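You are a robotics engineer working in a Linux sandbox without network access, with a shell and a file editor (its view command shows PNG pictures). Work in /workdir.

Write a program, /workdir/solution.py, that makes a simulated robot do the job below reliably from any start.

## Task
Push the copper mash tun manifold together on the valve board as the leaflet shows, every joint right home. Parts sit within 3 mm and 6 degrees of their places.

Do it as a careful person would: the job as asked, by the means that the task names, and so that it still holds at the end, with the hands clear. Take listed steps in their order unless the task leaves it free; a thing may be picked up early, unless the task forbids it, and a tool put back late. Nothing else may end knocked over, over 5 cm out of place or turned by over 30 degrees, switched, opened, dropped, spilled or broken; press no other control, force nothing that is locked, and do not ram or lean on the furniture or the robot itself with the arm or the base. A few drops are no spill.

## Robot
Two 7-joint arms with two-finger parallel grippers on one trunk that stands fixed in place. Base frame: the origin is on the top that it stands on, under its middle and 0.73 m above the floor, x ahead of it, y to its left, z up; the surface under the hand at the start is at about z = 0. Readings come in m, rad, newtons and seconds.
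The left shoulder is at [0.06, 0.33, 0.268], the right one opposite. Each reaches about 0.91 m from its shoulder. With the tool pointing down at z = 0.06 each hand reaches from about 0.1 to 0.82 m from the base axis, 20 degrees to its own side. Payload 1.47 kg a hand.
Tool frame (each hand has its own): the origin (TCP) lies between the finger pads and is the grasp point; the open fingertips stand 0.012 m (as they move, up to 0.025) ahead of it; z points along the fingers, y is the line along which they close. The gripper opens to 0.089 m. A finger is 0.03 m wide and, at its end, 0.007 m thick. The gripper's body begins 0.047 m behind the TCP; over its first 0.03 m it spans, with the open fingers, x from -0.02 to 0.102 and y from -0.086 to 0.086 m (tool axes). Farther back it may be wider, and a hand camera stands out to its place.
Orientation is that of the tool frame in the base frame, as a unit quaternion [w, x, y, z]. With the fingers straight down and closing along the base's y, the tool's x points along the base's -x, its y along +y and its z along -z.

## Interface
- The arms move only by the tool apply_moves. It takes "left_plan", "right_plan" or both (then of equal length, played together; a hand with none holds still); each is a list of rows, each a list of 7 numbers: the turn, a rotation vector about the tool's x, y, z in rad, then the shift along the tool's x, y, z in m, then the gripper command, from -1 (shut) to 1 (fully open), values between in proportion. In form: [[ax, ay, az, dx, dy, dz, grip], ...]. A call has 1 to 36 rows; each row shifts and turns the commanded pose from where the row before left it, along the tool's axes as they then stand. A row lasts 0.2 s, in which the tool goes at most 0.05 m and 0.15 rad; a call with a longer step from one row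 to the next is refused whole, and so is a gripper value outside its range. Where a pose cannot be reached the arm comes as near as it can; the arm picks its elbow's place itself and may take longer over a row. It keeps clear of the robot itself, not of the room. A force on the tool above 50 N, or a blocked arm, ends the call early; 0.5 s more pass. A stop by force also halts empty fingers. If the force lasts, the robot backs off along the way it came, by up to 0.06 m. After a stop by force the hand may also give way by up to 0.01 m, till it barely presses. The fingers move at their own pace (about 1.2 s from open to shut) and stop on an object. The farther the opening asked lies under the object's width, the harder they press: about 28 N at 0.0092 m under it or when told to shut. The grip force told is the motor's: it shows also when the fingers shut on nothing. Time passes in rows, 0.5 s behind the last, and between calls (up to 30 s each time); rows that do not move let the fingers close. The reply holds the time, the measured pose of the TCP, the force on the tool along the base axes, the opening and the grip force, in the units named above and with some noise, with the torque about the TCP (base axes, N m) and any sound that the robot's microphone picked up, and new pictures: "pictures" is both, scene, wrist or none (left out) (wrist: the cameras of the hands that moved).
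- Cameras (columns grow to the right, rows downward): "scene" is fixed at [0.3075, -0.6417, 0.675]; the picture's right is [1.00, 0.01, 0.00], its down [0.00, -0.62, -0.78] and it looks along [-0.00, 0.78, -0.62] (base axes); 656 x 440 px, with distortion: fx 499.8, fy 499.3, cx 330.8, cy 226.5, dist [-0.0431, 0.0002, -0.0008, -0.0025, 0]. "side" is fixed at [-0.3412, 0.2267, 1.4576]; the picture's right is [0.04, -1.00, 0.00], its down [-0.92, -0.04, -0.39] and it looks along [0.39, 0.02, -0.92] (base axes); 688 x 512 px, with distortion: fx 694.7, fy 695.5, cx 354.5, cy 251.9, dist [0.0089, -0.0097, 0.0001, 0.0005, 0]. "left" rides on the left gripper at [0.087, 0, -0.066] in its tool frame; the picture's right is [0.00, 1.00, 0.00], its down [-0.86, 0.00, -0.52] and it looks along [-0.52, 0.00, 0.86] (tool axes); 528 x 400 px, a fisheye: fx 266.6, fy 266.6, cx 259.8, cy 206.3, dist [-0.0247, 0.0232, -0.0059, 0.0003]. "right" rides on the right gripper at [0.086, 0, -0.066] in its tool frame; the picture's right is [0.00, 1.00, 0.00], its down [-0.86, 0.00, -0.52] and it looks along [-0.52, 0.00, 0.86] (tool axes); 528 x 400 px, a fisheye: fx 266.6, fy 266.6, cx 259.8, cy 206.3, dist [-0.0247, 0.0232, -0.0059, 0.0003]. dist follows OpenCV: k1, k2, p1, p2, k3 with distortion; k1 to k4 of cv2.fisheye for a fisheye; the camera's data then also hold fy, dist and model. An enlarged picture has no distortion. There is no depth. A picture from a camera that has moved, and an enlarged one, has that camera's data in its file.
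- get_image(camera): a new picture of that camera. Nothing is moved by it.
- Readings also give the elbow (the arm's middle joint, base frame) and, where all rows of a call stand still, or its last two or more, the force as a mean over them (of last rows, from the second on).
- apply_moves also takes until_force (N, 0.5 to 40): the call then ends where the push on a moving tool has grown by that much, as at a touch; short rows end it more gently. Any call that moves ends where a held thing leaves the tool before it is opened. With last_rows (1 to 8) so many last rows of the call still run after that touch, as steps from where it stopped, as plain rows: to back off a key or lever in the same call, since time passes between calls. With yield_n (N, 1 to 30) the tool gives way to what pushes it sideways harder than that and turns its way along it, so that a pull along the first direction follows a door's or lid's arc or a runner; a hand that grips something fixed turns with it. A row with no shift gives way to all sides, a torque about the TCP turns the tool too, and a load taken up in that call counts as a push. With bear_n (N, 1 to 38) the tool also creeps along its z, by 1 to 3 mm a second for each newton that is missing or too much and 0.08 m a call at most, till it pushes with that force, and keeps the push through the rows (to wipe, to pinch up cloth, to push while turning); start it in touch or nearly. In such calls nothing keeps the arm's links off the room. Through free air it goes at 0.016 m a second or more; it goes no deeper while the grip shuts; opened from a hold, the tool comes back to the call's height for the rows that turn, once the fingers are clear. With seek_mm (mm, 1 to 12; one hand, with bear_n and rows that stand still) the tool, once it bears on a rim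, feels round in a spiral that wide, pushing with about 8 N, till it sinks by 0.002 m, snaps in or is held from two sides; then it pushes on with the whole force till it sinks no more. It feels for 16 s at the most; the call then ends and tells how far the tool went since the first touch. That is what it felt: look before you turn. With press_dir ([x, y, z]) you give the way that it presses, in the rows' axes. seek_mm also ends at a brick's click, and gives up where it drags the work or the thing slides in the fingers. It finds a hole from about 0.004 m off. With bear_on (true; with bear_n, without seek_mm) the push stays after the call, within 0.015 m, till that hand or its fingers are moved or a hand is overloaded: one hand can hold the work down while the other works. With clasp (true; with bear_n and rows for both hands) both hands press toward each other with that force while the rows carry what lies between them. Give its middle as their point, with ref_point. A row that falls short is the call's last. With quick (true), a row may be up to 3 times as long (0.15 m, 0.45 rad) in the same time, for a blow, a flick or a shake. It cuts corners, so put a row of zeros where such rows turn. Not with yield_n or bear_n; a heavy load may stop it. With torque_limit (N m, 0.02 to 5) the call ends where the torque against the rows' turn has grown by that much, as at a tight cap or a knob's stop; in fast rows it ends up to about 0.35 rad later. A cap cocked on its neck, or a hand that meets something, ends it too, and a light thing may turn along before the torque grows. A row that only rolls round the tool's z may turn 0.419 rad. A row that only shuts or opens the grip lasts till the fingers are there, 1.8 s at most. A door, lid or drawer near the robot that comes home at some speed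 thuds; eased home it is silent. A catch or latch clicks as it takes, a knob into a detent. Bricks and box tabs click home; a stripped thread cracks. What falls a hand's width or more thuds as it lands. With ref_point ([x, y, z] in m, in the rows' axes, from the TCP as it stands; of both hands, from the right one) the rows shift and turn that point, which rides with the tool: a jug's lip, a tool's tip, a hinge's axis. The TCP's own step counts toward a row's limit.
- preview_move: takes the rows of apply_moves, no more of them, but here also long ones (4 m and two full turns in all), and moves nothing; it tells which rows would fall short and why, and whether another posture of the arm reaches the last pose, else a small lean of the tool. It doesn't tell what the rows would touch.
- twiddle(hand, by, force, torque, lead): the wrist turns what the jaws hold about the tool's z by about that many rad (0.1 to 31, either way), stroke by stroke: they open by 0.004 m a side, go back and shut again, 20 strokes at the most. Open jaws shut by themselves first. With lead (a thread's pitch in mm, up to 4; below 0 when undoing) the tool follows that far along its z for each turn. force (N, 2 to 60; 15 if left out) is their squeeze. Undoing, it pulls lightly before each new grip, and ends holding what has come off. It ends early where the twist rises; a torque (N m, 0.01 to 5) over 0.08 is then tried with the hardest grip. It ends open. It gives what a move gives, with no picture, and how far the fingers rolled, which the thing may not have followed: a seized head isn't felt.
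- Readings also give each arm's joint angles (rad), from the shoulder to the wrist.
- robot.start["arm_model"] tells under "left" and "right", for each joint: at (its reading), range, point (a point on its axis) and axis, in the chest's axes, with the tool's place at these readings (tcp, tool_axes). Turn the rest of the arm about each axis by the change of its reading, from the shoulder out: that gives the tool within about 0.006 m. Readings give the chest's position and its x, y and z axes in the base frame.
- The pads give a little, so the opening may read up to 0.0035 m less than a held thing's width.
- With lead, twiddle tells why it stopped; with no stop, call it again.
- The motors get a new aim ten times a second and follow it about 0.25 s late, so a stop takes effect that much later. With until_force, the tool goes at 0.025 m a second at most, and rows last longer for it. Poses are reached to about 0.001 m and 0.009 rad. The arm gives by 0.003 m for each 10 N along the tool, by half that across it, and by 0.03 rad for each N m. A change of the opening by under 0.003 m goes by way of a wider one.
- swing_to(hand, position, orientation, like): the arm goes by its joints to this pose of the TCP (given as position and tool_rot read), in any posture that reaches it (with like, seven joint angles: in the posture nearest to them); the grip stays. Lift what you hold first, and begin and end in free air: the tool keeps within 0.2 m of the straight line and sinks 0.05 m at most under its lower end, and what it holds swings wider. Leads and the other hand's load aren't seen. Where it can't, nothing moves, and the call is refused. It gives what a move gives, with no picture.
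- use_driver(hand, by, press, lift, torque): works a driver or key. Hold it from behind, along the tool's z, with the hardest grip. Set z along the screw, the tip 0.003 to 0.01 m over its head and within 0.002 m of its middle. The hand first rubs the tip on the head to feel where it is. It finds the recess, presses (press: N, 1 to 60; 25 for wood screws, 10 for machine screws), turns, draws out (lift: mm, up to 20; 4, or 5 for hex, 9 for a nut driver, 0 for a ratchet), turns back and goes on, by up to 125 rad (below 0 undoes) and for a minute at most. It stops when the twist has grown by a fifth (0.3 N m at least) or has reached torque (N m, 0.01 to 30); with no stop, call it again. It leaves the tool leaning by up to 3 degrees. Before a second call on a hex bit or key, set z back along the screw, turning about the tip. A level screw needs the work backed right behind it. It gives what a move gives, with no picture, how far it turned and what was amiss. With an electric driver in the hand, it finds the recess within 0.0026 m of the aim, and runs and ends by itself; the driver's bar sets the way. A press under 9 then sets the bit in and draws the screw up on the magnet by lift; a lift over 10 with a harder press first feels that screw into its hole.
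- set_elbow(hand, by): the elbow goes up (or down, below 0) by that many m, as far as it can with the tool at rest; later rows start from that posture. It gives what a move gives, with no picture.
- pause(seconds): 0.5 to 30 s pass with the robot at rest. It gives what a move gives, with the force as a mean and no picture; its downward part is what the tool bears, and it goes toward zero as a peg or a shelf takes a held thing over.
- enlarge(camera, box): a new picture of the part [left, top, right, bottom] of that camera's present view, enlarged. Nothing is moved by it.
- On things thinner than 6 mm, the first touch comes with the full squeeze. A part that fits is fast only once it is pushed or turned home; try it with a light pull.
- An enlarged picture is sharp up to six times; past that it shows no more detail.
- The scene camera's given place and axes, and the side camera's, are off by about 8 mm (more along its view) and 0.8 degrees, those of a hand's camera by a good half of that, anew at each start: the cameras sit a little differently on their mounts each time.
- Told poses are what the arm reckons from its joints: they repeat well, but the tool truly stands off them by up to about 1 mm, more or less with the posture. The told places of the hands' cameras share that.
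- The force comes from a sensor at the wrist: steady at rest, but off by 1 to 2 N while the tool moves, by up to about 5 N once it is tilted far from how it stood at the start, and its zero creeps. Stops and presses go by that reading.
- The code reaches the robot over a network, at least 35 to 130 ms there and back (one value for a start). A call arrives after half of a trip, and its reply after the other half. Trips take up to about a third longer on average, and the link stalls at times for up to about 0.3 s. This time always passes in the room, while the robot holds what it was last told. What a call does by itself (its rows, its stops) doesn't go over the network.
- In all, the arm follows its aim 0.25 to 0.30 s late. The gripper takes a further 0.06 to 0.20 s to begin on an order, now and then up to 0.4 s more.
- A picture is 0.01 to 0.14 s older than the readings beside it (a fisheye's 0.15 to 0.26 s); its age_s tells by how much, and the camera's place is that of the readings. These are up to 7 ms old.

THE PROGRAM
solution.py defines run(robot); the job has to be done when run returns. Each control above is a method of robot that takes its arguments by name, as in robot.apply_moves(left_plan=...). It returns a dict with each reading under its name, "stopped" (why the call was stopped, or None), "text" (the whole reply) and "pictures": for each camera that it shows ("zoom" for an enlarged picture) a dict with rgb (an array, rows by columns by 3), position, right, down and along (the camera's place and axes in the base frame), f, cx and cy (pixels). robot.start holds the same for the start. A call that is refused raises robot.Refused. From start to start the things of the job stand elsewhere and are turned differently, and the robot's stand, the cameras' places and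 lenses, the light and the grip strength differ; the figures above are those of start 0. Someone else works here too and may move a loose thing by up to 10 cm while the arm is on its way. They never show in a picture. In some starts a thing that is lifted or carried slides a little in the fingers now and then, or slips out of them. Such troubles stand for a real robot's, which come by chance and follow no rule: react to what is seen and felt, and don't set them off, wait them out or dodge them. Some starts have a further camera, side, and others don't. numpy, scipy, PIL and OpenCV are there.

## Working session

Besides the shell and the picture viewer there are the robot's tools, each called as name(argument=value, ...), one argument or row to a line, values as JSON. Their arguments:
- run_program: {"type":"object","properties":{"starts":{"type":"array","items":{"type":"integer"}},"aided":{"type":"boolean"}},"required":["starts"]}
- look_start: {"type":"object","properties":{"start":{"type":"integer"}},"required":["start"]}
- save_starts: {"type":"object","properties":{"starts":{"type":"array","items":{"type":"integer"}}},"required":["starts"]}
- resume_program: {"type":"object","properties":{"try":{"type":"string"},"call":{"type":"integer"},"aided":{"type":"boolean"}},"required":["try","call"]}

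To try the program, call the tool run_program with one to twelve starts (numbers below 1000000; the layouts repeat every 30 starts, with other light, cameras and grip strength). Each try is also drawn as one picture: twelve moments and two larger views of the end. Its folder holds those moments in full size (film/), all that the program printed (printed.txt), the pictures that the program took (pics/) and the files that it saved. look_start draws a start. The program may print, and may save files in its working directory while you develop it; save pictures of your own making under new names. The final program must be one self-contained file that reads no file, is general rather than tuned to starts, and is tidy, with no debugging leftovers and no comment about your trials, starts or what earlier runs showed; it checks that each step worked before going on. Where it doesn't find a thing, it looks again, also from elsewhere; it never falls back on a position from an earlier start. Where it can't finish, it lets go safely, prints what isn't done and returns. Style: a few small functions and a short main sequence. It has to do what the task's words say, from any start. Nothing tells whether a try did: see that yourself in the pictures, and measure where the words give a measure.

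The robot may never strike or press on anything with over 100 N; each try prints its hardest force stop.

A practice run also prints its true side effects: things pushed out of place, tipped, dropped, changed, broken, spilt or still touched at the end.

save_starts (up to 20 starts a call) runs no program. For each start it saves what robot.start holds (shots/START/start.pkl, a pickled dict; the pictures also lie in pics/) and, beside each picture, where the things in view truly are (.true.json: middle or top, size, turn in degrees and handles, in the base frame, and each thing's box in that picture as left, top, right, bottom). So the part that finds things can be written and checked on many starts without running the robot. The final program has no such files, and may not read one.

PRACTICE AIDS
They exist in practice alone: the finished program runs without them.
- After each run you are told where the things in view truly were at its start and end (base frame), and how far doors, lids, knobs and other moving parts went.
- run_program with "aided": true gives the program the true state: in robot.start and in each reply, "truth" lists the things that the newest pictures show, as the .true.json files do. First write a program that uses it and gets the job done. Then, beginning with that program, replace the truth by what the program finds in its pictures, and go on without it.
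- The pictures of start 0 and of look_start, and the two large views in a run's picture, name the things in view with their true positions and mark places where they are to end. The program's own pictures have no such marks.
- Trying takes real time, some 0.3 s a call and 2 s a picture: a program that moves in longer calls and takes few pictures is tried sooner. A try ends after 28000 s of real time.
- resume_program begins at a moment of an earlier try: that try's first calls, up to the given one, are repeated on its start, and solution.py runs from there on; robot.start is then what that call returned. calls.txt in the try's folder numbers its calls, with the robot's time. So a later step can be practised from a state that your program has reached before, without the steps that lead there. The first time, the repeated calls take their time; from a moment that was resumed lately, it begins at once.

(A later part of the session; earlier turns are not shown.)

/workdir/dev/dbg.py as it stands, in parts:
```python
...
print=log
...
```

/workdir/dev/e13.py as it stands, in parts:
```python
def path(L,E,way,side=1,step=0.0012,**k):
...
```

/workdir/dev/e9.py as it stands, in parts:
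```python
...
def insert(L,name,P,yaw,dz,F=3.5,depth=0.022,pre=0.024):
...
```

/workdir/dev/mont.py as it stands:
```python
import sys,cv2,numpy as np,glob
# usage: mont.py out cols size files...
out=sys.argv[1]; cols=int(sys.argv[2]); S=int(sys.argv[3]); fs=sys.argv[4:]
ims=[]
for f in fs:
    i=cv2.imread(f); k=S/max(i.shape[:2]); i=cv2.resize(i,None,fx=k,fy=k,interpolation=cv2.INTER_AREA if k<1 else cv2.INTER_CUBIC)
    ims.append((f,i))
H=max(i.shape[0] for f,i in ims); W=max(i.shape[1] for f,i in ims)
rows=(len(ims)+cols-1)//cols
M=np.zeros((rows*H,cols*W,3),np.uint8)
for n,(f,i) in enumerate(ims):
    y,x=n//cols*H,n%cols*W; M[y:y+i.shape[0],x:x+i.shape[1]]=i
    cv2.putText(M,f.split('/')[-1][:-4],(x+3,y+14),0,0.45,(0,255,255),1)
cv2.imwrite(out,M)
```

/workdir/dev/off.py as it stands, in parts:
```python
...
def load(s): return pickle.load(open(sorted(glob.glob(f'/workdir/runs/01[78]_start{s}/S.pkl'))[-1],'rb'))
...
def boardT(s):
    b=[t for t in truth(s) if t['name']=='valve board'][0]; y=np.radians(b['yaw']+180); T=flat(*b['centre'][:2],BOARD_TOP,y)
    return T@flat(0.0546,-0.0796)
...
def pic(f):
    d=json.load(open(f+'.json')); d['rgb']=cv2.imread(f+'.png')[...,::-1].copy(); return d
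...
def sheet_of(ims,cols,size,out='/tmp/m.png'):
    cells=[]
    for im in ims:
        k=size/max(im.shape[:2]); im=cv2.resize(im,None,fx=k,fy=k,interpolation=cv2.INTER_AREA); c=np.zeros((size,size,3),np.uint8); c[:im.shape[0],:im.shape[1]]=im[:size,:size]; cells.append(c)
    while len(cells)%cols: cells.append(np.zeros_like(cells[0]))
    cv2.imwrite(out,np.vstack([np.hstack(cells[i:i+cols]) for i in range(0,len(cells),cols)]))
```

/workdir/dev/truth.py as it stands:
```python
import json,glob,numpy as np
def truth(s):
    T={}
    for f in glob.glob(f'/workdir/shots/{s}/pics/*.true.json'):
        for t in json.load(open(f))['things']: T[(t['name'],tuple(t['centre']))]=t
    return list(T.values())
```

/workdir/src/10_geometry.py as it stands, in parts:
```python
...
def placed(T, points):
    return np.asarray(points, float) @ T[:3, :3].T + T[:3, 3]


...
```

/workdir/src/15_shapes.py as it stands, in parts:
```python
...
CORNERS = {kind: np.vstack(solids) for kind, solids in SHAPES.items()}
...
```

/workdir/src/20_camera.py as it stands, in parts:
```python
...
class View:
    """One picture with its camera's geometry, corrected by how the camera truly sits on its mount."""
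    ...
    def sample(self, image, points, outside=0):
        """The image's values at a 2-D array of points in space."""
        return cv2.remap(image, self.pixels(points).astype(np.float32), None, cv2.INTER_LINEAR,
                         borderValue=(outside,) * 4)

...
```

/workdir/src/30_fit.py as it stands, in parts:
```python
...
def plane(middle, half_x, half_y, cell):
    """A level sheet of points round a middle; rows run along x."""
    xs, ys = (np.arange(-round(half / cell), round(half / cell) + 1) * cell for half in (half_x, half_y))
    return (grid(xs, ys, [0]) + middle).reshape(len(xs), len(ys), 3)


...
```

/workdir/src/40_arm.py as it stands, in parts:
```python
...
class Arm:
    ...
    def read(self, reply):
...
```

View /workdir/runs/024_start9/film.png

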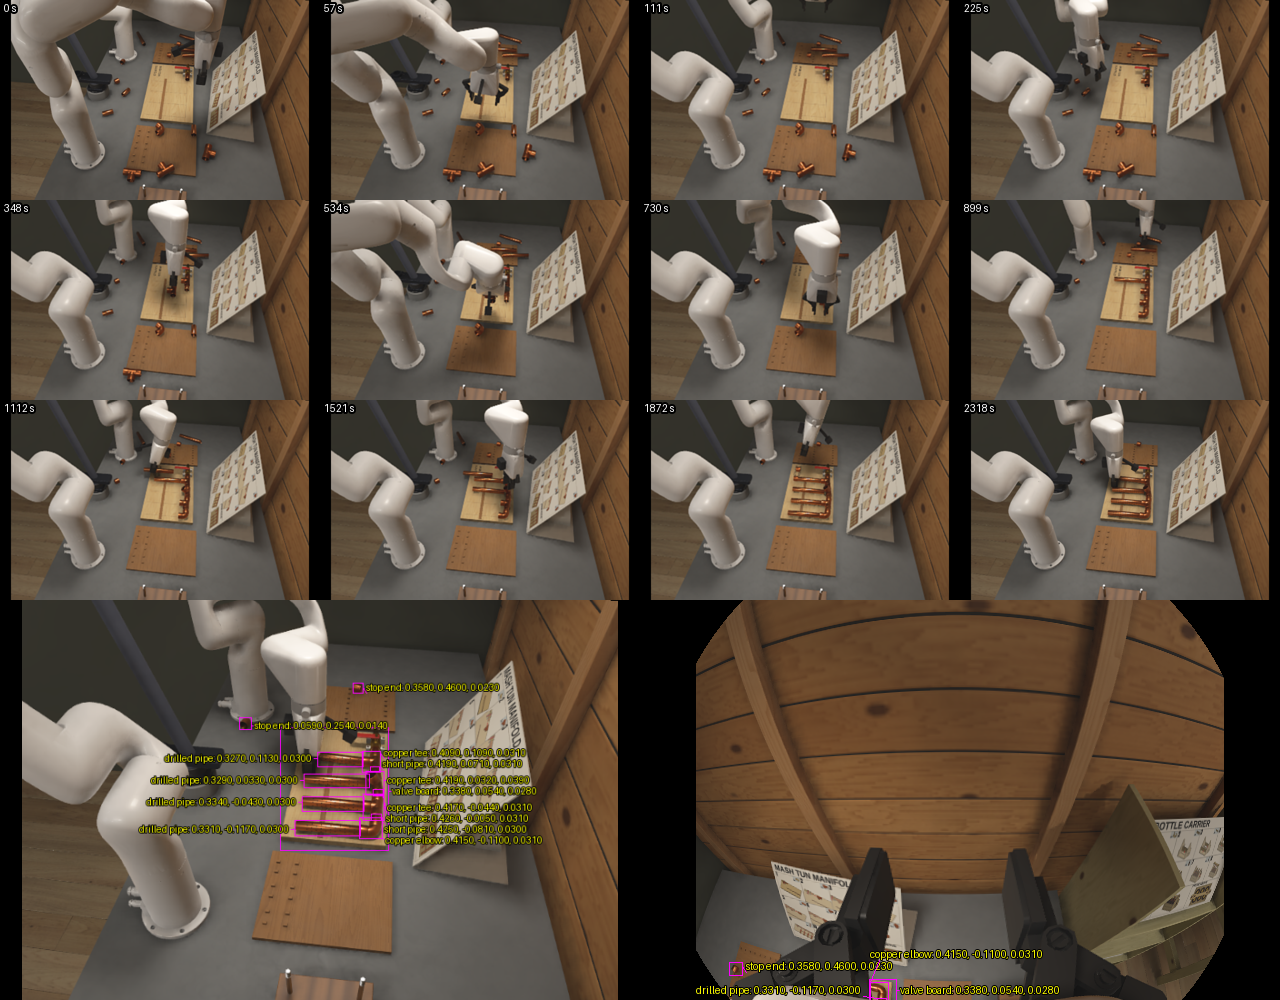

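```bash
cd /workdir && sed -n '/JOINED 6/,$p' runs/024_start9/log.txt | cut -c1-200 | head -150; cat runs/024_start9/printed.txt | head
```

```text
[563 799s] JOINED 6 left 1 0.63 0:[ 0.4 -0.6]T[ 0.4 -0.1  0. ]0 1:[ 0.2 -0.3]T[ 0.9 -0.4 -1. ]0 2:[ 1.  -0.5]T[ 1.4 -0.1  0. ]0 3:[ 0.5 -0.4]T[ 1.9 -0.4 -1. ]0 4:[ 1.4 -0.5]T[ 2.4 -0.1  0. ]0 5:[ 2.  
[569 806s]   recognise2 0.7s drilled pipe [0.4571 0.3545 0.0203] yaw 7 tilt 0.1 q 0.90 | drilled pipe err [ 0.1 -0.5  0.3] dyaw -179.9 ttilt 3
[569 806s]   plan 1.0s left cost 0.34 w 0.022 z [ 0. -0. -1.] lay z [-0. -0. -1.]
[573 815s]   confirmed True drilled pipe 308/368 | drilled pipe err [-1.2 -0.2  0.3] dyaw -180.0 ttilt 3
[578 822s]     creep miss [-0.3  0.3  1.2] F [ 0.  -0.4  1. ]
[583 828s]   board err [0.8 0.1] 0.37 z 0.155
[585 832s]   stop: stopped in row 11 (left hand): FORCE
[587 834s] FETCHED drilled pipe [0.0463 0.1533 0.0108]
[592 839s]   recognise2 3.3s drilled pipe [0.2622 0.153  0.0274] yaw 0 tilt 0.4 q 0.77 | drilled pipe err [-1.8 -0.  -0.6] dyaw -179.7 ttilt 11
[596 849s]   confirmed True drilled pipe 260/368 | drilled pipe err [0.5 1.  0.5] dyaw 0.6 ttilt 11
[601 856s]     creep miss [-0.8  0.6  0.5] F [-0.  0.  1.]
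[606 864s]   board err [0.9 0.1] 0.37 z 0.155
[608 866s]     creep miss [-0.3 -0.  -0.6] F [0.2 0.2 0.7]
[610 867s]   confirmed True drilled pipe 113/133 | drilled pipe err [-0.8 -0.9  0.3] dyaw 0.7 ttilt 11
[610 867s]   confirmed True tee 200/233 | copper tee err [-0.2  0.6  0. ] dyaw 0.3 ttilt 0
[611 869s]     creep miss [ 0.1  0.6 -0.4] F [0.1 0.  0.9]
[612 870s]     creep miss [ 0.2 -0.8  0.2] F [ 0.4 -0.3  0.7]
[613 877s]     creep miss [0.2 0.6 0.5] F [-0.1  0.1  0. ]
[614 879s]     creep miss [-0.8  0.1 -0.2] F [-2.2  0.3  1.5]
[618 883s]   board err [ 0.4 -0. ] 0.34 z 0.155
[619 883s]   confirmed True tee 161/190 | copper tee err [-0.2  0.   0. ] dyaw 0.1 ttilt 0
[619 883s]   confirmed True drilled pipe 170/296 | drilled pipe err [-0.2 -0.4  1. ] dyaw -0.6 ttilt 11
[619 883s] JOINED 7 left 1 1.28 0:[ 0.3 -0.9]T[ 0.7 -1.1  0. ]2 1:[ 0.2 -0.3]T[-0.1 -2.4 -1. ]0 2:[ 1.  -0.5]T[ 0.2 -2.1  0. ]-1 3:[ 0.5 -0.4]T[ 0.9 -1.4 -1. ]-1 4:[ 1.4 -0.5]T[ 1.2 -1.1  0. ]-1 5:[ 2
[625 888s]   recognise2 3.1s drilled pipe [0.3869 0.4041 0.0207] yaw 0 tilt 0.6 q 0.78 | drilled pipe err [-1.1 -0.9  0.7] dyaw 0.1 ttilt 4
[625 888s]   plan 0.9s left cost 0.34 w 0.022 z [ 0. -0. -1.] lay z [-0.01 -0.   -1.  ]
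[629 898s]   confirmed True drilled pipe 304/368 | drilled pipe err [-1.1 -0.8  0.7] dyaw 0.1 ttilt 4
[634 905s]     creep miss [-0.3 -0.2  0.3] F [0.2 0.  0.2]
[639 910s]   board err [ 0.5 -0.1] 0.35 z 0.155
[641 914s]   stop: stopped in row 9 (left hand): FORCE
[643 916s] FETCHED drilled pipe [0.0469 0.1548 0.0155]
[648 920s]   recognise2 3.1s drilled pipe [0.2612 0.1543 0.0271] yaw 1 tilt 0.2 q 0.78 | drilled pipe err [-0.8  0.3 -0.9] dyaw -0.2 ttilt 11
[652 931s]   confirmed True drilled pipe 270/368 | drilled pipe err [1.1 1.4 0.5] dyaw 179.9 ttilt 11
[657 938s]     creep miss [ 0.2 -1.2  0.2] F [-0.3 -0.2  0.8]
[662 946s]   board err [1.2 0.3] 0.4 z 0.155
[664 948s]     creep miss [ 0.2 -0.1 -0.4] F [0.5 0.1 0.7]
[666 950s]   confirmed True drilled pipe 112/138 | drilled pipe err [-1.2 -0.6  1.1] dyaw -179.1 ttilt 11
[666 950s]   confirmed True tee 187/232 | copper tee err [-0.8  0.4 -0. ] dyaw 0.4 ttilt 0
[667 951s]     creep miss [-0.1  0.8  0. ] F [0.3 0.1 0.9]
[668 953s]     creep miss [-0.1 -0.3  0. ] F [0.4 0.  0.6]
[669 959s]     creep miss [-0.5  0.   0.1] F [ 0.3 -0.1 -0.1]
[670 962s]     creep miss [ 0.8 -0.   0.2] F [-0.4  0.3  0.1]
[674 965s]   board err [ 0.7 -0.3] 0.36 z 0.155
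[675 965s]   confirmed True tee 152/185 | copper tee err [-0.4  0.4 -0. ] dyaw 0.4 ttilt 0
[675 965s]   confirmed False drilled pipe 160/298 | drilled pipe err [-0.7  1.2  1. ] dyaw -179.7 ttilt 11
[675 965s] Step 9: the drilled pipe did not go in.
[681 970s]   recognise2 3.1s drilled pipe [0.328  0.0335 0.0288] yaw -180 tilt 1.9 q 0.72 | drilled pipe err [-3.   0.5 -1.2] dyaw 0.2 ttilt 11
[681 970s]   plan 1.0s left cost 0.84 w 0.022 z [ 0. -0. -1.] lay z [ 0.03  0.   -1.  ]
[685 977s]   confirmed True drilled pipe 200/306 | drilled pipe err [-5.8  0.1 -1.2] dyaw 0.6 ttilt 11
[690 984s]     creep miss [ 0.  -0.4  1.2] F [ 0.1 -0.3  2. ]
[691 986s]   stop: stopped in row 4 (left hand): FORCE
[694 990s] Step 9: the part does not come up with the hand.
[700 994s]   recognise2 3.2s drilled pipe [0.3304 0.0314 0.0299] yaw -180 tilt 1.7 q 0.72 | drilled pipe err [-1.6  0.4 -0.1] dyaw 0.1 ttilt 11
[700 994s]   plan 0.9s left cost 0.78 w 0.022 z [ 0. -0. -1.] lay z [ 0.03  0.   -1.  ]
[704 1005s]   confirmed True drilled pipe 239/296 | drilled pipe err [ 1.2  1.5 -0.1] dyaw 0.6 ttilt 11
[709 1012s]     creep miss [0.3 0.5 0.9] F [-0.3  0.2  1.5]
[710 1014s]   stop: stopped in row 4 (left hand): FORCE
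[713 1018s] Step 9: the part does not come up with the hand.
[719 1022s]   recognise2 0.6s drilled pipe [0.334  0.0332 0.0306] yaw 0 tilt 0.7 q 0.84 | drilled pipe err [1.  1.2 0.6] dyaw -179.9 ttilt 11
[719 1022s]   plan 0.9s left cost 0.70 w 0.022 z [ 0. -0. -1.] lay z [ 0.01  0.   -1.  ]
[723 1027s]   confirmed True drilled pipe 232/288 | drilled pipe err [0.8 1.2 0.6] dyaw -180.0 ttilt 11
[728 1034s]     creep miss [0.2 0.1 1.1] F [-0.1  0.   1.6]
[733 1040s]   board err [ 0.5 -3.1] 0.26 z 0.154
[735 1044s]   stop: stopped in row 13 (left hand): FORCE
[737 1048s] FETCHED drilled pipe [0.0465 0.1541 0.0079]
[742 1051s]   recognise2 0.6s drilled pipe [0.2656 0.1551 0.0281] yaw 0 tilt 0.4 q 0.85 | drilled pipe err [0.6 1.1 0.1] dyaw -179.7 ttilt 11
[746 1058s]   confirmed True drilled pipe 268/368 | drilled pipe err [-0.3  0.1  0.5] dyaw -179.4 ttilt 11
[751 1066s]     creep miss [ 0.5 -0.3  0. ] F [0.2 0.4 0.5]
[756 1072s]   board err [ 0.2 -0.1] 0.29 z 0.155
[758 1074s]     creep miss [ 0.3 -0.7  0.6] F [-0.1  0.3  0.2]
[760 1076s]   confirmed True drilled pipe 69/88 | drilled pipe err [-0.9 -0.2  4.6] dyaw -178.9 ttilt 12
[760 1076s]   confirmed False tee 97/210 | copper tee err [-2.7  3.9 -6. ] dyaw -0.7 ttilt 45
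[760 1076s] Step 9: the joint is not where it should be.
[764 1086s]   stop: stopped in row 28 (left hand): FORCE
[772 1092s]   recognise2 3.2s drilled pipe [0.2645 0.1527 0.0282] yaw 0 tilt 0.6 q 0.78 | drilled pipe err [-0.5 -0.3  0.2] dyaw -179.6 ttilt 11
[776 1103s]   confirmed True drilled pipe 279/368 | drilled pipe err [-0.2  1.2  0.5] dyaw 0.3 ttilt 11
[781 1110s]     creep miss [-0.3  0.3 -0.4] F [-0.5 -0.1  1. ]
[784 1114s]   REFUSED swing_to it found no way there; nothing moved
[788 1121s]   board err [0.4 0. ] 0.33 z 0.155
[790 1124s]     creep miss [-0.5  0.2  0.1] F [-0.3  0.4  0.4]
[792 1125s]   confirmed True drilled pipe 77/88 | drilled pipe err [-0.6 -0.5 -0.1] dyaw 0.7 ttilt 11
[792 1125s]   confirmed False tee 89/214 | copper tee err [-2.8  4.1 -6. ] dyaw -0.6 ttilt 45
[792 1125s] Step 9: the joint is not where it should be.
[796 1130s]   REFUSED swing_to it found no way there; nothing moved
[799 1144s]   stop: stopped in row 29 (left hand): FORCE
[807 1151s]   recognise2 3.4s drilled pipe [0.2655 0.1537 0.0276] yaw -180 tilt 0.5 q 0.74 | drilled pipe err [ 0.5  0.7 -0.4] dyaw 0.3 ttilt 11
[811 1161s]   confirmed True drilled pipe 270/368 | drilled pipe err [-1.  -0.6  0.5] dyaw -179.7 ttilt 11
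[816 1168s]     creep miss [-0.1 -0.1  0. ] F [-0.   0.3  1. ]
[821 1174s]   board err [0.7 0. ] 0.34 z 0.155
[823 1176s]     creep miss [ 0.1  0.3 -0.9] F [ 0.  -0.   0.9]
[825 1178s]   confirmed True drilled pipe 99/122 | drilled pipe err [-1.  -0.3  0.8] dyaw -179.3 ttilt 11
[825 1178s]   confirmed True tee 135/222 | copper tee err [-3.1  2.3 -6. ] dyaw 0.1 ttilt 45
[826 1179s]     creep miss [ 0.1 -0.5  0.8] F [-0.3 -0.   0.8]
[827 1180s]     creep miss [-0.1 -0.3 -0.7] F [-0.  -0.2  0.9]
[828 1186s]     creep miss [0.1 0.3 0.1] F [-0.5  0.1  0.9]
[829 1189s]     creep miss [-0.5  0.5  0.3] F [-1.6  0.3  0.9]
[833 1193s]   board err [ 0.6 -0.1] 0.34 z 0.155
[834 1193s]   confirmed True tee 94/137 | copper tee err [-5.3 -0.6 -8. ] dyaw 0.3 ttilt 61
[834 1193s]   confirmed True drilled pipe 187/323 | drilled pipe err [-0.7 -0.   1. ] dyaw -179.6 ttilt 11
[834 1193s] JOINED 8 left 1 1.7 0:[ 0.3 -0.9]T[-0.1 -2.1  0. ]3 1:[ 0.2 -0.3]T[-1.1 -5.4  0. ]7 2:[-3.3 -7.3]T[ -2.1 -13.1   8. ]3 3:[ 0.5 -0.4]T[-3.1 -9.4  0. ]-2 4:[ 1.4 -0.5]T[-3.4 -6.1  0. ]-5 5:[
[835 1196s]   posture differs left [-0.54 -0.05  0.    2.32 -0.    0.87 -0.54] [-0.29 -0.05 -0.25  2.31 -0.02  0.87 -0.53]
[840 1200s]   recognise2 0.7s drilled pipe [0.4234 0.5516 0.0111] yaw 154 tilt 0.4 q 0.87 | drilled pipe err [-1.6 -0.4  0.1] dyaw 0.6 ttilt 0
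[840 1200s]   plan 0.8s left cost 0.23 w 0.022 z [-0. -0. -1.] lay z [ 0.01  0.   -1.  ]
[844 1208s]   confirmed True drilled pipe 305/368 | drilled pipe err [-2.  -0.   0.1] dyaw 0.6 ttilt 0
[849 1215s]     creep miss [0.1 0.3 0.6] F [0.  0.1 0.7]
[854 1221s]   board err [0.7 0.1] 0.26 z 0.155
[856 1225s]   stop: stopped in row 11 (left hand): FORCE
[858 1228s] FETCHED drilled pipe [0.0462 0.1539 0.0114]
[863 1231s]   recognise2 0.6s drilled pipe [0.2631 0.1558 0.0295] yaw -0 tilt 1.0 q 0.81 | drilled pipe err [1.1 0.8 1.5] dyaw -0.2 ttilt 11
[867 1235s]   confirmed True drilled pipe 275/368 | drilled pipe err [1.4 0.9 0.5] dyaw -179.9 ttilt 11
[872 1242s]     creep miss [0.1 0.3 1. ] F [ 0.2 -0.2  0.8]
[877 1250s]   board err [0.8 0.3] 0.33 z 0.155
[879 1252s]     creep miss [-0.8 -0.2 -0.3] F [-0.   0.1  1. ]
[881 1254s]   confirmed True drilled pipe 96/125 | drilled pipe err [-1.  -0.9  0.4] dyaw -179.5 ttilt 11
[881 1254s]   confirmed False tee 9/230 | copper tee err [-6.1  4.8 -0. ] dyaw 5.1 ttilt 0
[881 1254s] Step 10: the joint is not where it should be.
[885 1267s]   stop: stopped in row 29 (left hand): FORCE
[893 1274s]   recognise2 0.6s drilled pipe [0.2637 0.1554 0.0294] yaw -0 tilt 1.0 q 0.82 | drilled pipe err [0.7 0.4 1.4] dyaw -0.1 ttilt 11
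[897 1282s]   confirmed True drilled pipe 268/368 | drilled pipe err [-0.1 -0.7  0.5] dyaw 0.3 ttilt 11
[902 1289s]     creep miss [-0.2 -0.2  0.1] F [-0.3  0.2  0.5]
[907 1294s]   board err [0.6 0. ] 0.31 z 0.155
[909 1296s]     creep miss [-0.3 -0.5  0. ] F [-0.7  0.1  0.6]
[911 1298s]   confirmed True drilled pipe 74/89 | drilled pipe err [0.2 0.2 0.8] dyaw -0.3 ttilt 11
[911 1298s]   confirmed False tee 10/230 | copper tee err [-5.9  4.6 -0. ] dyaw 5.1 ttilt 0
[911 1298s] Step 10: the joint is not where it should be.
[915 1308s]   stop: stopped in row 29 (left hand): FORCE
[923 1315s]   recognise2 0.7s drilled pipe [0.262  0.1537 0.0276] yaw 0 tilt 0.0 q 0.80 | drilled pipe err [-1.  -0.3 -0.4] dyaw 0.0 ttilt 11
[927 1323s]   confirmed True drilled pipe 268/368 | drilled pipe err [0.  1.3 0.5] dyaw -179.9 ttilt 11
[932 1330s]     creep miss [-0.1 -0.   0.2] F [-0.4  0.2  0.8]
[935 1334s]   REFUSED swing_to it found no way there; nothing moved
[939 1341s]   board err [ 0.4 -0.1] 0.3 z 0.155
[941 1343s]     creep miss [-0.5 -0.2  0.8] F [-0.1  0.2  0.2]
[943 1344s]   confirmed True drilled pipe 77/90 | drilled pipe err [ 0.1 -0.3  0.3] dyaw -179.3 ttilt 12
[943 1344s]   confirmed False tee 17/221 | copper tee err [-5.8  4.5 -0. ] dyaw 5.1 ttilt 0
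[943 1344s] Step 10: the joint is not where it should be.
[947 1349s]   REFUSED swing_to it found no way there; nothing moved
[950 1364s]   stop: stopped in row 29 (left hand): FORCE
[958 1372s]   recognise2 3.2s drilled pipe [0.263  0.1563 0.0276] yaw 0 tilt 0.5 q 0.76 | drilled pipe err [ 1.   1.3 -0.4] dyaw 0.0 ttilt 11
[962 1381s]   confirmed True drilled pipe 291/368 | drilled pipe err [-0.4 -0.2  0.5] dyaw 0.0 ttilt 11
[967 1388s]     creep miss [-0.2  0.1  0.4] F [0.  0.1 0.5]
[972 1394s]   board err [0.7 0.2] 0.3 z 0.155
[974 1397s]     creep miss [-0.1  0.1  0.2] F [-0.1  0.3  1. ]
[976 1398s]   confirmed True drilled pipe 103/130 | drilled pipe err [-0.9 -0.4  0.8] dyaw 0.5 ttilt 11
[976 1398s]   confirmed False tee 7/234 | copper tee err [-6.1  4.8 -0. ] dyaw 5.1 ttilt 0
[976 1398s] Step 10: the joint is not where it should be.
[980 1408s]   stop: stopped in row 29 (left hand): FORCE
[988 1416s]   recognise2 3.2s drilled pipe [0.2626 0.1546 0.0262] yaw 0 tilt 1.2 q 0.78 | drilled pipe err [-0.4  0.6 -1.8] dyaw 0.4 ttilt 11
[992 1426s]   confirmed True drilled pipe 307/368 | drilled pipe err [0.6 0.4 0.5] dyaw 179.8 ttilt 11
[997 1434s]     creep miss [-0.1  0.3  0.3] F [-1.  -0.1  0.7]
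[1003 1444s]   board err [ 0.5 -0.2] 0.3 z 0.155
[1005 1447s]     creep miss [ 0.4 -1.1 -0.4] F [-0.   0.5 -0. ]
```

```bash
cd /workdir && ls; ls runs | head -30; ls runs/001*/pics runs/002*/pics 2>/dev/null | head -60; ls /tmp/*.png /tmp/*.jpg 2>/dev/null | head -50
```

```text
__pycache__
dev
pics
runs
shots
solution.py
src
src_bak1
start0
002_start0
003_start0
004_start0
005_start0
006_start0
007_start0
008_start4
009_start4
010_start4
011_start0
012_start5
013_start5
014_start5
015_start5
016_start5
017_start0
017_start16
017_start8
017_start9
018_start0
018_start16
018_start8
018_start9
019_start0
019_start8
019_start9
020_start0
020_start8
020_start9
021_start4
runs/002_start0/pics:
000_left.json
000_left.png
000_right.json
000_right.png
000_scene.json
000_scene.png
000_side.json
000_side.png
001_zoom.json
001_zoom.png
002_zoom.json
002_zoom.png
003_zoom.json
003_zoom.png
004_zoom.json
004_zoom.png
005_zoom.json
005_zoom.png
006_zoom.json
006_zoom.png
007_zoom.json
007_zoom.png
008_zoom.json
008_zoom.png
/tmp/a.png
/tmp/b.png
/tmp/m.png
/tmp/m2.png
/tmp/m_scene_0.png
/tmp/m_scene_12.png
/tmp/m_scene_16.png
/tmp/m_scene_18.png
/tmp/m_scene_4.png
/tmp/m_scene_6.png
/tmp/m_scene_8.png
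/tmp/m_side_0.png
/tmp/m_side_12.png
/tmp/m_side_16.png
/tmp/m_side_18.png
/tmp/m_side_4.png
/tmp/m_side_6.png
/tmp/m_side_8.png
```

```bash
cd /workdir; python3 dev/mont.py /tmp/m.png 4 400 runs/002_start0/pics/00[1-8]_zoom.png
```

```text
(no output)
```

View /tmp/m.png

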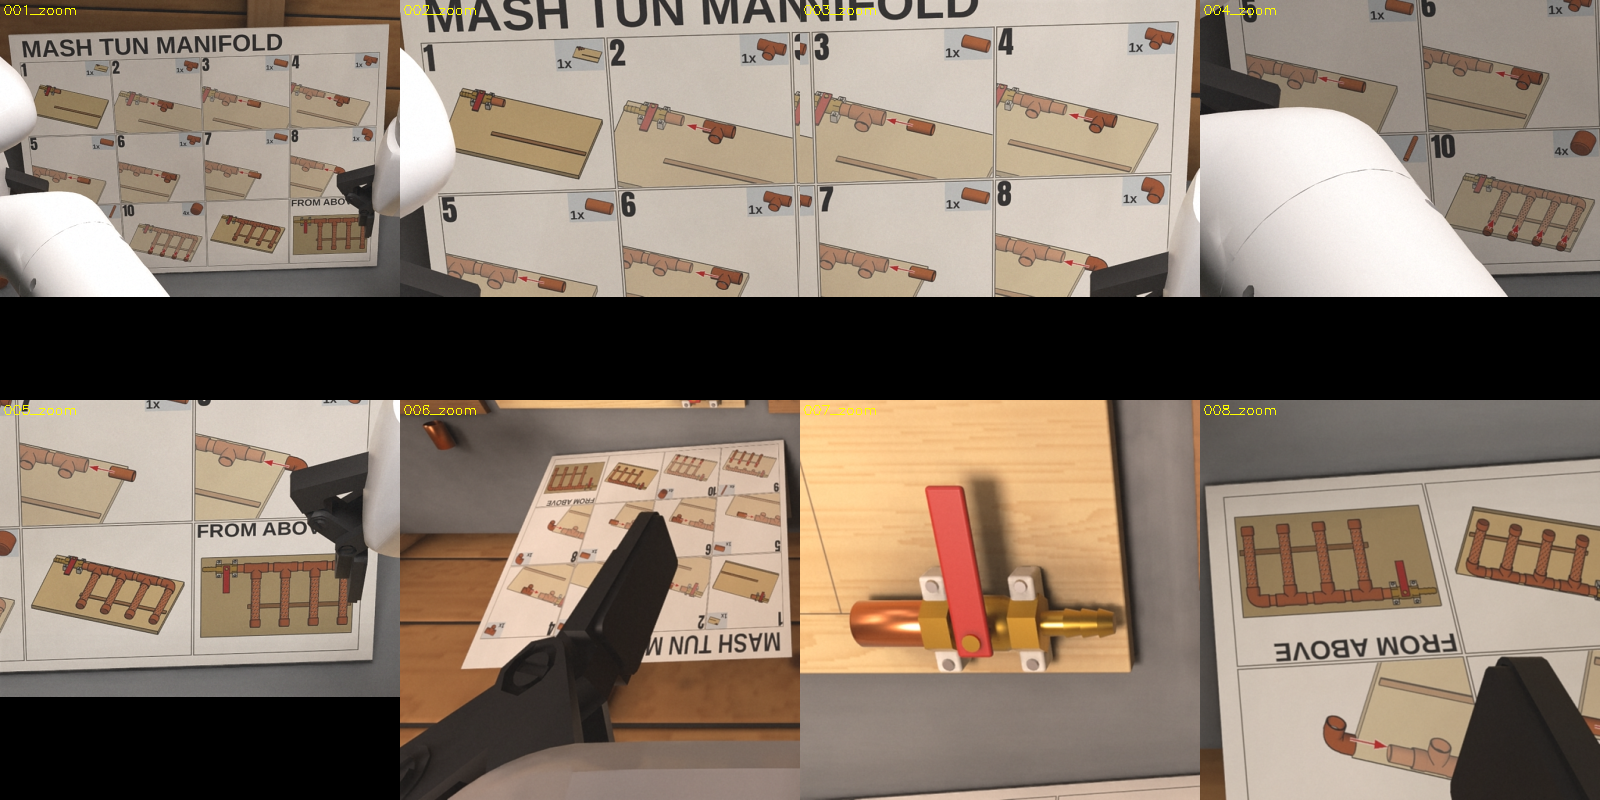

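```bash
cd /workdir && grep -n -B12 -A8 "left the tool\|slipped" runs/024_start6/log.txt | cut -c1-170 | head -120; cat dev/off.py
```

```text
107-[329 486s]     creep miss [0.1 0.4 0.1] F [ 0.7 -0.2 -0.2]
108-[330 488s]     creep miss [-0.  -0.8  0.1] F [ 0.7 -0.1 -0.1]
109-[331 493s]     creep miss [ 0.4  0.8 -0.1] F [ 0.4 -0.4 -0.5]
110-[332 496s]     creep miss [-0.1 -0.1 -0.1] F [-2.   0.1 -0.2]
111-[336 499s]   board err [ 0.6 -1.3] 0.14 z 0.155
112-[337 499s]   confirmed True tee 181/229 | copper tee err [ 1.1 -0.1 -0. ] dyaw 0.6 ttilt 0
113-[337 499s]   confirmed True short pipe 72/88 | short pipe err [1.2 0.3 1.3] dyaw 0.9 ttilt 12
114-[337 499s] JOINED 3 right 1 0.89 0:[ 0.2 -0.2]T[ 0.2 -0.4  0. ]0 1:[-1.7 -0.7]T[ 1.1 -0.6 -1. ]0 2:[0.6 0.2]T[ 1.1 -0.3  0. ]0 3:[ 0.8 -0. ]T[ 1.  -0.5 -2. ]0
115-[343 506s]   recognise2 0.7s tee [ 0.1598 -0.7051  0.0127] yaw 149 tilt 0.2 q 0.90 | copper tee err [ 0.3 -1.6 -1.3] dyaw 0.0 ttilt 0
116-[343 506s]   plan 0.7s right cost 0.24 w 0.044 z [ 0.  0. -1.] lay z [ 0.  0. -1.]
117-[347 516s]   confirmed True tee 242/258 | copper tee err [-0.7  0.2 -1.3] dyaw 0.1 ttilt 0
118-[352 523s]     creep miss [-0.1  0.2 -0.2] F [-0.8 -0.3  0.5]
119:[355 527s]   stop: stopped (right hand): the held thing left the tool
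120:[355 527s] Step 5: the tee has slipped.
121-[362 534s]   recognise1 1.0s tee [ 0.2541 -0.8647  0.0124] yaw 83 tilt 47.4 q 0.84 | copper tee err [ 0.3  0.1 -1.1] dyaw -179.8 ttilt 135
122-[385 566s]   recognise2 1.7s tee [ 0.2536 -0.8656  0.0135] yaw 83 tilt 49.3 q 0.82 | copper tee err [-0.1 -1.   0.2] dyaw -179.6 ttilt 135
123-[385 566s]   plan 4.6s right cost 0.61 w 0.062 z [ 0.    0.01 -1.  ] lay z [ 0.57 -0.03 -0.82]
124-[389 583s]   confirmed True tee 193/227 | copper tee err [ 1.8 -0.2  0.2] dyaw -179.4 ttilt 135
125-[394 590s]     creep miss [0.3 0.2 0. ] F [0.5 0.8 0.6]
126:[397 594s]   stop: stopped (right hand): the held thing left the tool
127:[397 594s] Step 5: the tee has slipped.
128-[404 601s]   recognise1 1.8s tee [ 0.189  -0.9245  0.0117] yaw -6 tilt 1.1 q 0.78 | copper tee err [-0.  -1.8 -2.4] dyaw 0.6 ttilt 0
129-[427 634s]   recognise2 0.7s tee [ 0.1887 -0.9239  0.0135] yaw -7 tilt 1.0 q 0.90 | copper tee err [-0.3 -1.2 -0.7] dyaw 0.4 ttilt 0
130-[427 634s]   plan 0.6s right cost 0.48 w 0.044 z [-0.   -0.02 -1.  ] lay z [ 0.  0. -1.]
131-[431 645s]   confirmed True tee 243/258 | copper tee err [ 1.5 -0.7 -0.7] dyaw 0.2 ttilt 0
132-[436 652s]     creep miss [0.1 0.1 0.3] F [0.6 0.8 0.6]
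133-[441 660s]   board err [ 0.2 -0.2] 0.26 z 0.155
134-[443 664s]   stop: stopped in row 9 (right hand): FORCE
135-[445 666s] FETCHED tee [-0.1499  0.0613  0.0195]
--
165-[527 777s]     creep miss [-0.5  0.4 -0.1] F [ 1.1 -0.1  0.3]
166-[528 778s]     creep miss [ 0.1 -0.2 -0.1] F [1.  0.  0.3]
167-[529 784s]     creep miss [-0.2 -0.2 -0.1] F [ 1.1 -0.3  0.3]
168-[530 787s]     creep miss [-0.6  0.6 -0.2] F [ 1.1 -0.1  0.1]
169-[534 790s]   board err [-0.1 -1.3] 0.09 z 0.155
170-[535 790s]   confirmed True tee 184/233 | copper tee err [ 1.  -0.7 -0. ] dyaw 0.8 ttilt 0
171-[535 790s]   confirmed True short pipe 73/90 | short pipe err [1.4 0.4 1.3] dyaw 1.6 ttilt 12
172-[535 790s] JOINED 5 right 1 0.89 0:[ 0.2 -0.2]T[ 0.2 -0.4  0. ]0 1:[-1.7 -0.7]T[ 1.1 -0.6 -1. ]0 2:[0.6 0.2]T[ 1.1 -0.3  0. ]0 3:[0.8 0.1]T[ 1.1 -1.5 -1. ]1 4:[ 1.6 -
173-[541 798s]   recognise2 0.6s elbow [ 0.5108 -0.6842  0.0141] yaw -102 tilt 0.2 q 0.92 | copper elbow err [ 1.5 -0.6  0.1] dyaw -0.3 ttilt 0
174-[541 798s]   plan 0.6s right cost 0.40 w 0.044 z [-0.  0. -1.] lay z [ 0.  0. -1.]
175-[545 805s]   confirmed True elbow 194/204 | copper elbow err [ 0.9 -0.6  0.1] dyaw -0.3 ttilt 0
176-[550 813s]     creep miss [-0.2 -0.1  0.3] F [ 0.9 -0.6  0.6]
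177:[552 816s]   stop: stopped in row 3 (right hand): the held thing left the tool
178:[552 816s] Step 7: the elbow has slipped.
179:[553 817s]   stop: stopped in row 1 (right hand): the held thing left the tool
180:[553 817s] Not done: the elbow has slipped. 6 of 15 parts are fitted.
181-[553 817s] END real 636 cpu 58
import glob,pickle,sys,os,time
for f in sorted(glob.glob('/workdir/src/[0-9]*.py')): exec(compile(open(f).read(),f,'exec'))
np.set_printoptions(precision=4,suppress=True,linewidth=170)
def load(s): return pickle.load(open(sorted(glob.glob(f'/workdir/runs/01[78]_start{s}/S.pkl'))[-1],'rb'))
sys.path.insert(0,'/workdir/dev')
from truth import truth
def view(d,m): 
    T=d['now'] if 'now' in d else pose(d['p'],d['R'])
    return View(d['pic'],m,[placed(T,s) for s in hand_solids(d['gap'])])
def boardT(s):
    b=[t for t in truth(s) if t['name']=='valve board'][0]; y=np.radians(b['yaw']+180); T=flat(*b['centre'][:2],BOARD_TOP,y)
    return T@flat(0.0546,-0.0796)
def calib(s,S,h,tags=('first','cal','survey')):
    m=np.zeros(6); V=[view(d,m) for d in S if d['hand']==h and d['tag'] in tags]
    b=Thing('board',boardT(s)); q=refine(b,V,PLANAR,reaches=(12,10,8,6,4,3,2,2,1.5,1.5),mount=m)
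    return m,b,V,q
import json
def pic(f):
    d=json.load(open(f+'.json')); d['rgb']=cv2.imread(f+'.png')[...,::-1].copy(); return d
def draw(v,things,k=1,others=()):
    im=cv2.resize(v.rgb[...,::-1].copy(),None,fx=k,fy=k,interpolation=cv2.INTER_CUBIC)
    for t in things:
        p,n=v.outline(t.solids(),[],0.005 if t.kind=='board' else 0.0007)
        for x,y in (v.pixels(p)+0.5)*k-0.5: cv2.circle(im,(int(x*16),int(y*16)),12,(0,255,0),-1,cv2.LINE_AA,4)
    return im
def sheet_of(ims,cols,size,out='/tmp/m.png'):
    cells=[]
    for im in ims:
        k=size/max(im.shape[:2]); im=cv2.resize(im,None,fx=k,fy=k,interpolation=cv2.INTER_AREA); c=np.zeros((size,size,3),np.uint8); c[:im.shape[0],:im.shape[1]]=im[:size,:size]; cells.append(c)
    while len(cells)%cols: cells.append(np.zeros_like(cells[0]))
    cv2.imwrite(out,np.vstack([np.hstack(cells[i:i+cols]) for i in range(0,len(cells),cols)]))
```

```bash
cd /workdir && ls runs/024_start9/dbg | grep -E "^0(619|675|666|652)"; ls runs/024_start8/dbg | grep -E "^0(766|708|814|799)"; ls runs/024_start0/dbg | grep stop | head -30; python3 dev/mont.py /tmp/m.png 3 528 runs/024_start9/dbg/0619_con_dril.jpg runs/024_start9/dbg/0675_con_dril.jpg runs/024_start8/dbg/0766_con_dril.jpg runs/024_start9/dbg/0666_con_dril.jpg runs/024_start9/dbg/0652_con_dril.jpg runs/024_start8/dbg/0708_con_dril.jpg
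```

```text
0619_con_dril.jpg
0619_con_tee.jpg
0652_con_dril.jpg
0666_con_dril.jpg
0666_con_tee.jpg
0675_con_dril.jpg
0675_con_tee.jpg
0708_con_dril.jpg
0708_con_tee.jpg
0766_con_dril.jpg
0766_con_elbo.jpg
0814_con_dril.jpg
```

View /tmp/m.png

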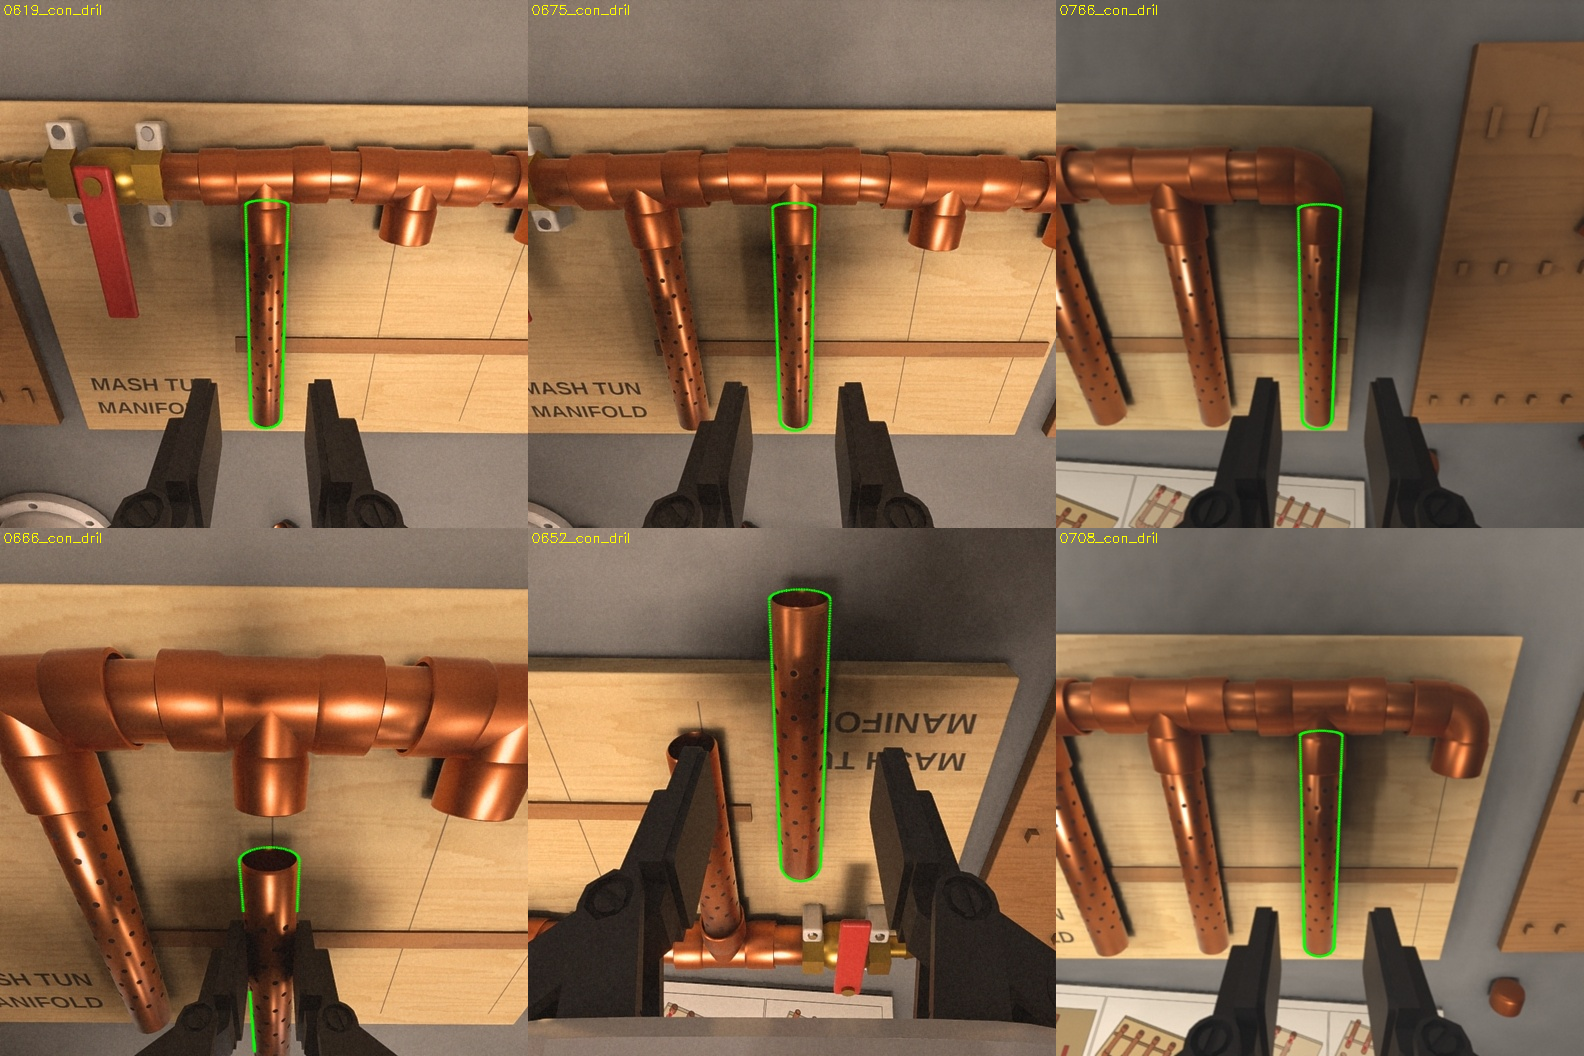

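```bash
cd /workdir && sed -n '350,357p;393,399p;549,554p' runs/024_start6/calls.txt | cut -c1-420; python3 - <<'E'
import json,glob
for s in (6,):
    for f in glob.glob(f'shots/{s}/pics/*scene.true.json'):
        d=json.load(open(f)); d=d.get('things',d) if isinstance(d,dict) else d
        for t in d: print(t['name'],t['centre'],t['size'],t['yaw'],t.get('tilt'))
E
```

```text
350 520.3 s apply_moves
351 521.8 s apply_moves
352 523.0 s apply_moves
353 524.5 s apply_moves
354 525.8 s apply_moves
355 526.7 s swing_to
356 528.0 s apply_moves
357 529.3 s apply_moves
393 588.9 s apply_moves
394 590.1 s apply_moves
395 591.6 s apply_moves
396 592.9 s apply_moves
397 593.8 s swing_to
398 595.0 s apply_moves
399 596.3 s apply_moves
549 811.4 s apply_moves
550 812.6 s apply_moves
551 814.1 s apply_moves
552 816.1 s apply_moves
553 816.9 s apply_moves
valve board [0.328, -0.263, 0.028] [0.39, 0.224, 0.057] -93.0 0
drilled pipe [0.319, 0.259, 0.011] [0.022, 0.15, 0.022] -123.0 0
stop end [0.102, 0.123, 0.014] [0.027, 0.022, 0.027] 133.0 0
drilled pipe [0.397, 0.091, 0.02] [0.022, 0.15, 0.022] -88.0 4
stop end [0.171, -0.18, 0.014] [0.027, 0.022, 0.027] -31.0 0
drilled pipe [0.399, 0.039, 0.02] [0.022, 0.15, 0.022] -88.0 4
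stop end [0.118, -0.03, 0.014] [0.027, 0.022, 0.027] 98.0 0
drilled pipe [0.444, -0.01, 0.02] [0.022, 0.15, 0.022] 93.0 7
stop end [0.185, 0.013, 0.014] [0.027, 0.022, 0.027] -118.0 0
copper tee [0.327, -0.574, 0.023] [0.062, 0.045, 0.027] -163.0 0
short pipe [0.1, -0.44, 0.011] [0.046, 0.022, 0.022] 163.0 0
copper tee [0.155, -0.711, 0.014] [0.062, 0.045, 0.027] -31.0 0
short pipe [0.094, -0.589, 0.011] [0.046, 0.022, 0.022] 87.0 0
copper tee [0.518, -0.589, 0.014] [0.062, 0.045, 0.027] 23.0 0
short pipe [0.449, -0.518, 0.02] [0.046, 0.022, 0.022] 25.0 0
copper elbow [0.516, -0.694, 0.014] [0.045, 0.045, 0.027] 78.0 0
```

```bash
cd /workdir && ls runs/024_start6/pics | wc -l; ls runs/024_start6/dbg | sed -n '/^03[4-9]/p;/^040/p'; ls runs/024_start6/film
```

```text
270
0343_rec.jpg
0347_con_tee.jpg
0385_rec.jpg
0389_con_tee.jpg
00_0s.png
01_38s.png
02_62s.png
03_103s.png
04_153s.png
05_190s.png
06_270s.png
07_335s.png
08_465s.png
09_646s.png
10_716s.png
11_817s.png
```

```bash
cd /workdir && python3 - <<'E'
import sys; sys.path.insert(0,'dev')
exec(open('dev/off.py').read())
ims=[]
for s in (0,6,8,9):
    fs=sorted(glob.glob(f'runs/024_start{s}/pics/0[0-7]*_*t.json'))
    B=boardT(s); c=placed(B,CORNERS['board'].mean(0))
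    best=None
    for f in fs:
        d=json.load(open(f))
        if 'position' in d and abs(d['position'][2]-0.4)<0.01:
            k=abs(d['position'][1]-(c[1]-0.5))
            if best is None or k<best[0]: best=(k,f)
    print(s,c,best)
    p=pic(best[1][:-5]); v=View(p,np.zeros(6))
    ims.append(cv2.resize(v.rgb[...,::-1],None,fx=1.5,fy=1.5))
    sh=plane((0.33,c[1]-0.45,0.009),0.3,0.3,0.001)
    ims.append(v.sample(v.rgb,sh)[...,::-1][::-1,::-1].copy())
sheet_of(ims[0::2]+ims[1::2],4,500)
E
```

```text
0 [0.346  0.245  0.0175] (np.float64(1.0006), 'runs/024_start0/pics/077_left.json')
6 [ 0.328  -0.263   0.0175] (np.float64(0.00029999999999996696), 'runs/024_start6/pics/077_right.json')
8 [ 0.355  -0.27    0.0175] (np.float64(0.00019999999999997797), 'runs/024_start8/pics/076_right.json')
9 [0.337  0.054  0.0175] (np.float64(1.0008), 'runs/024_start9/pics/077_left.json')
```

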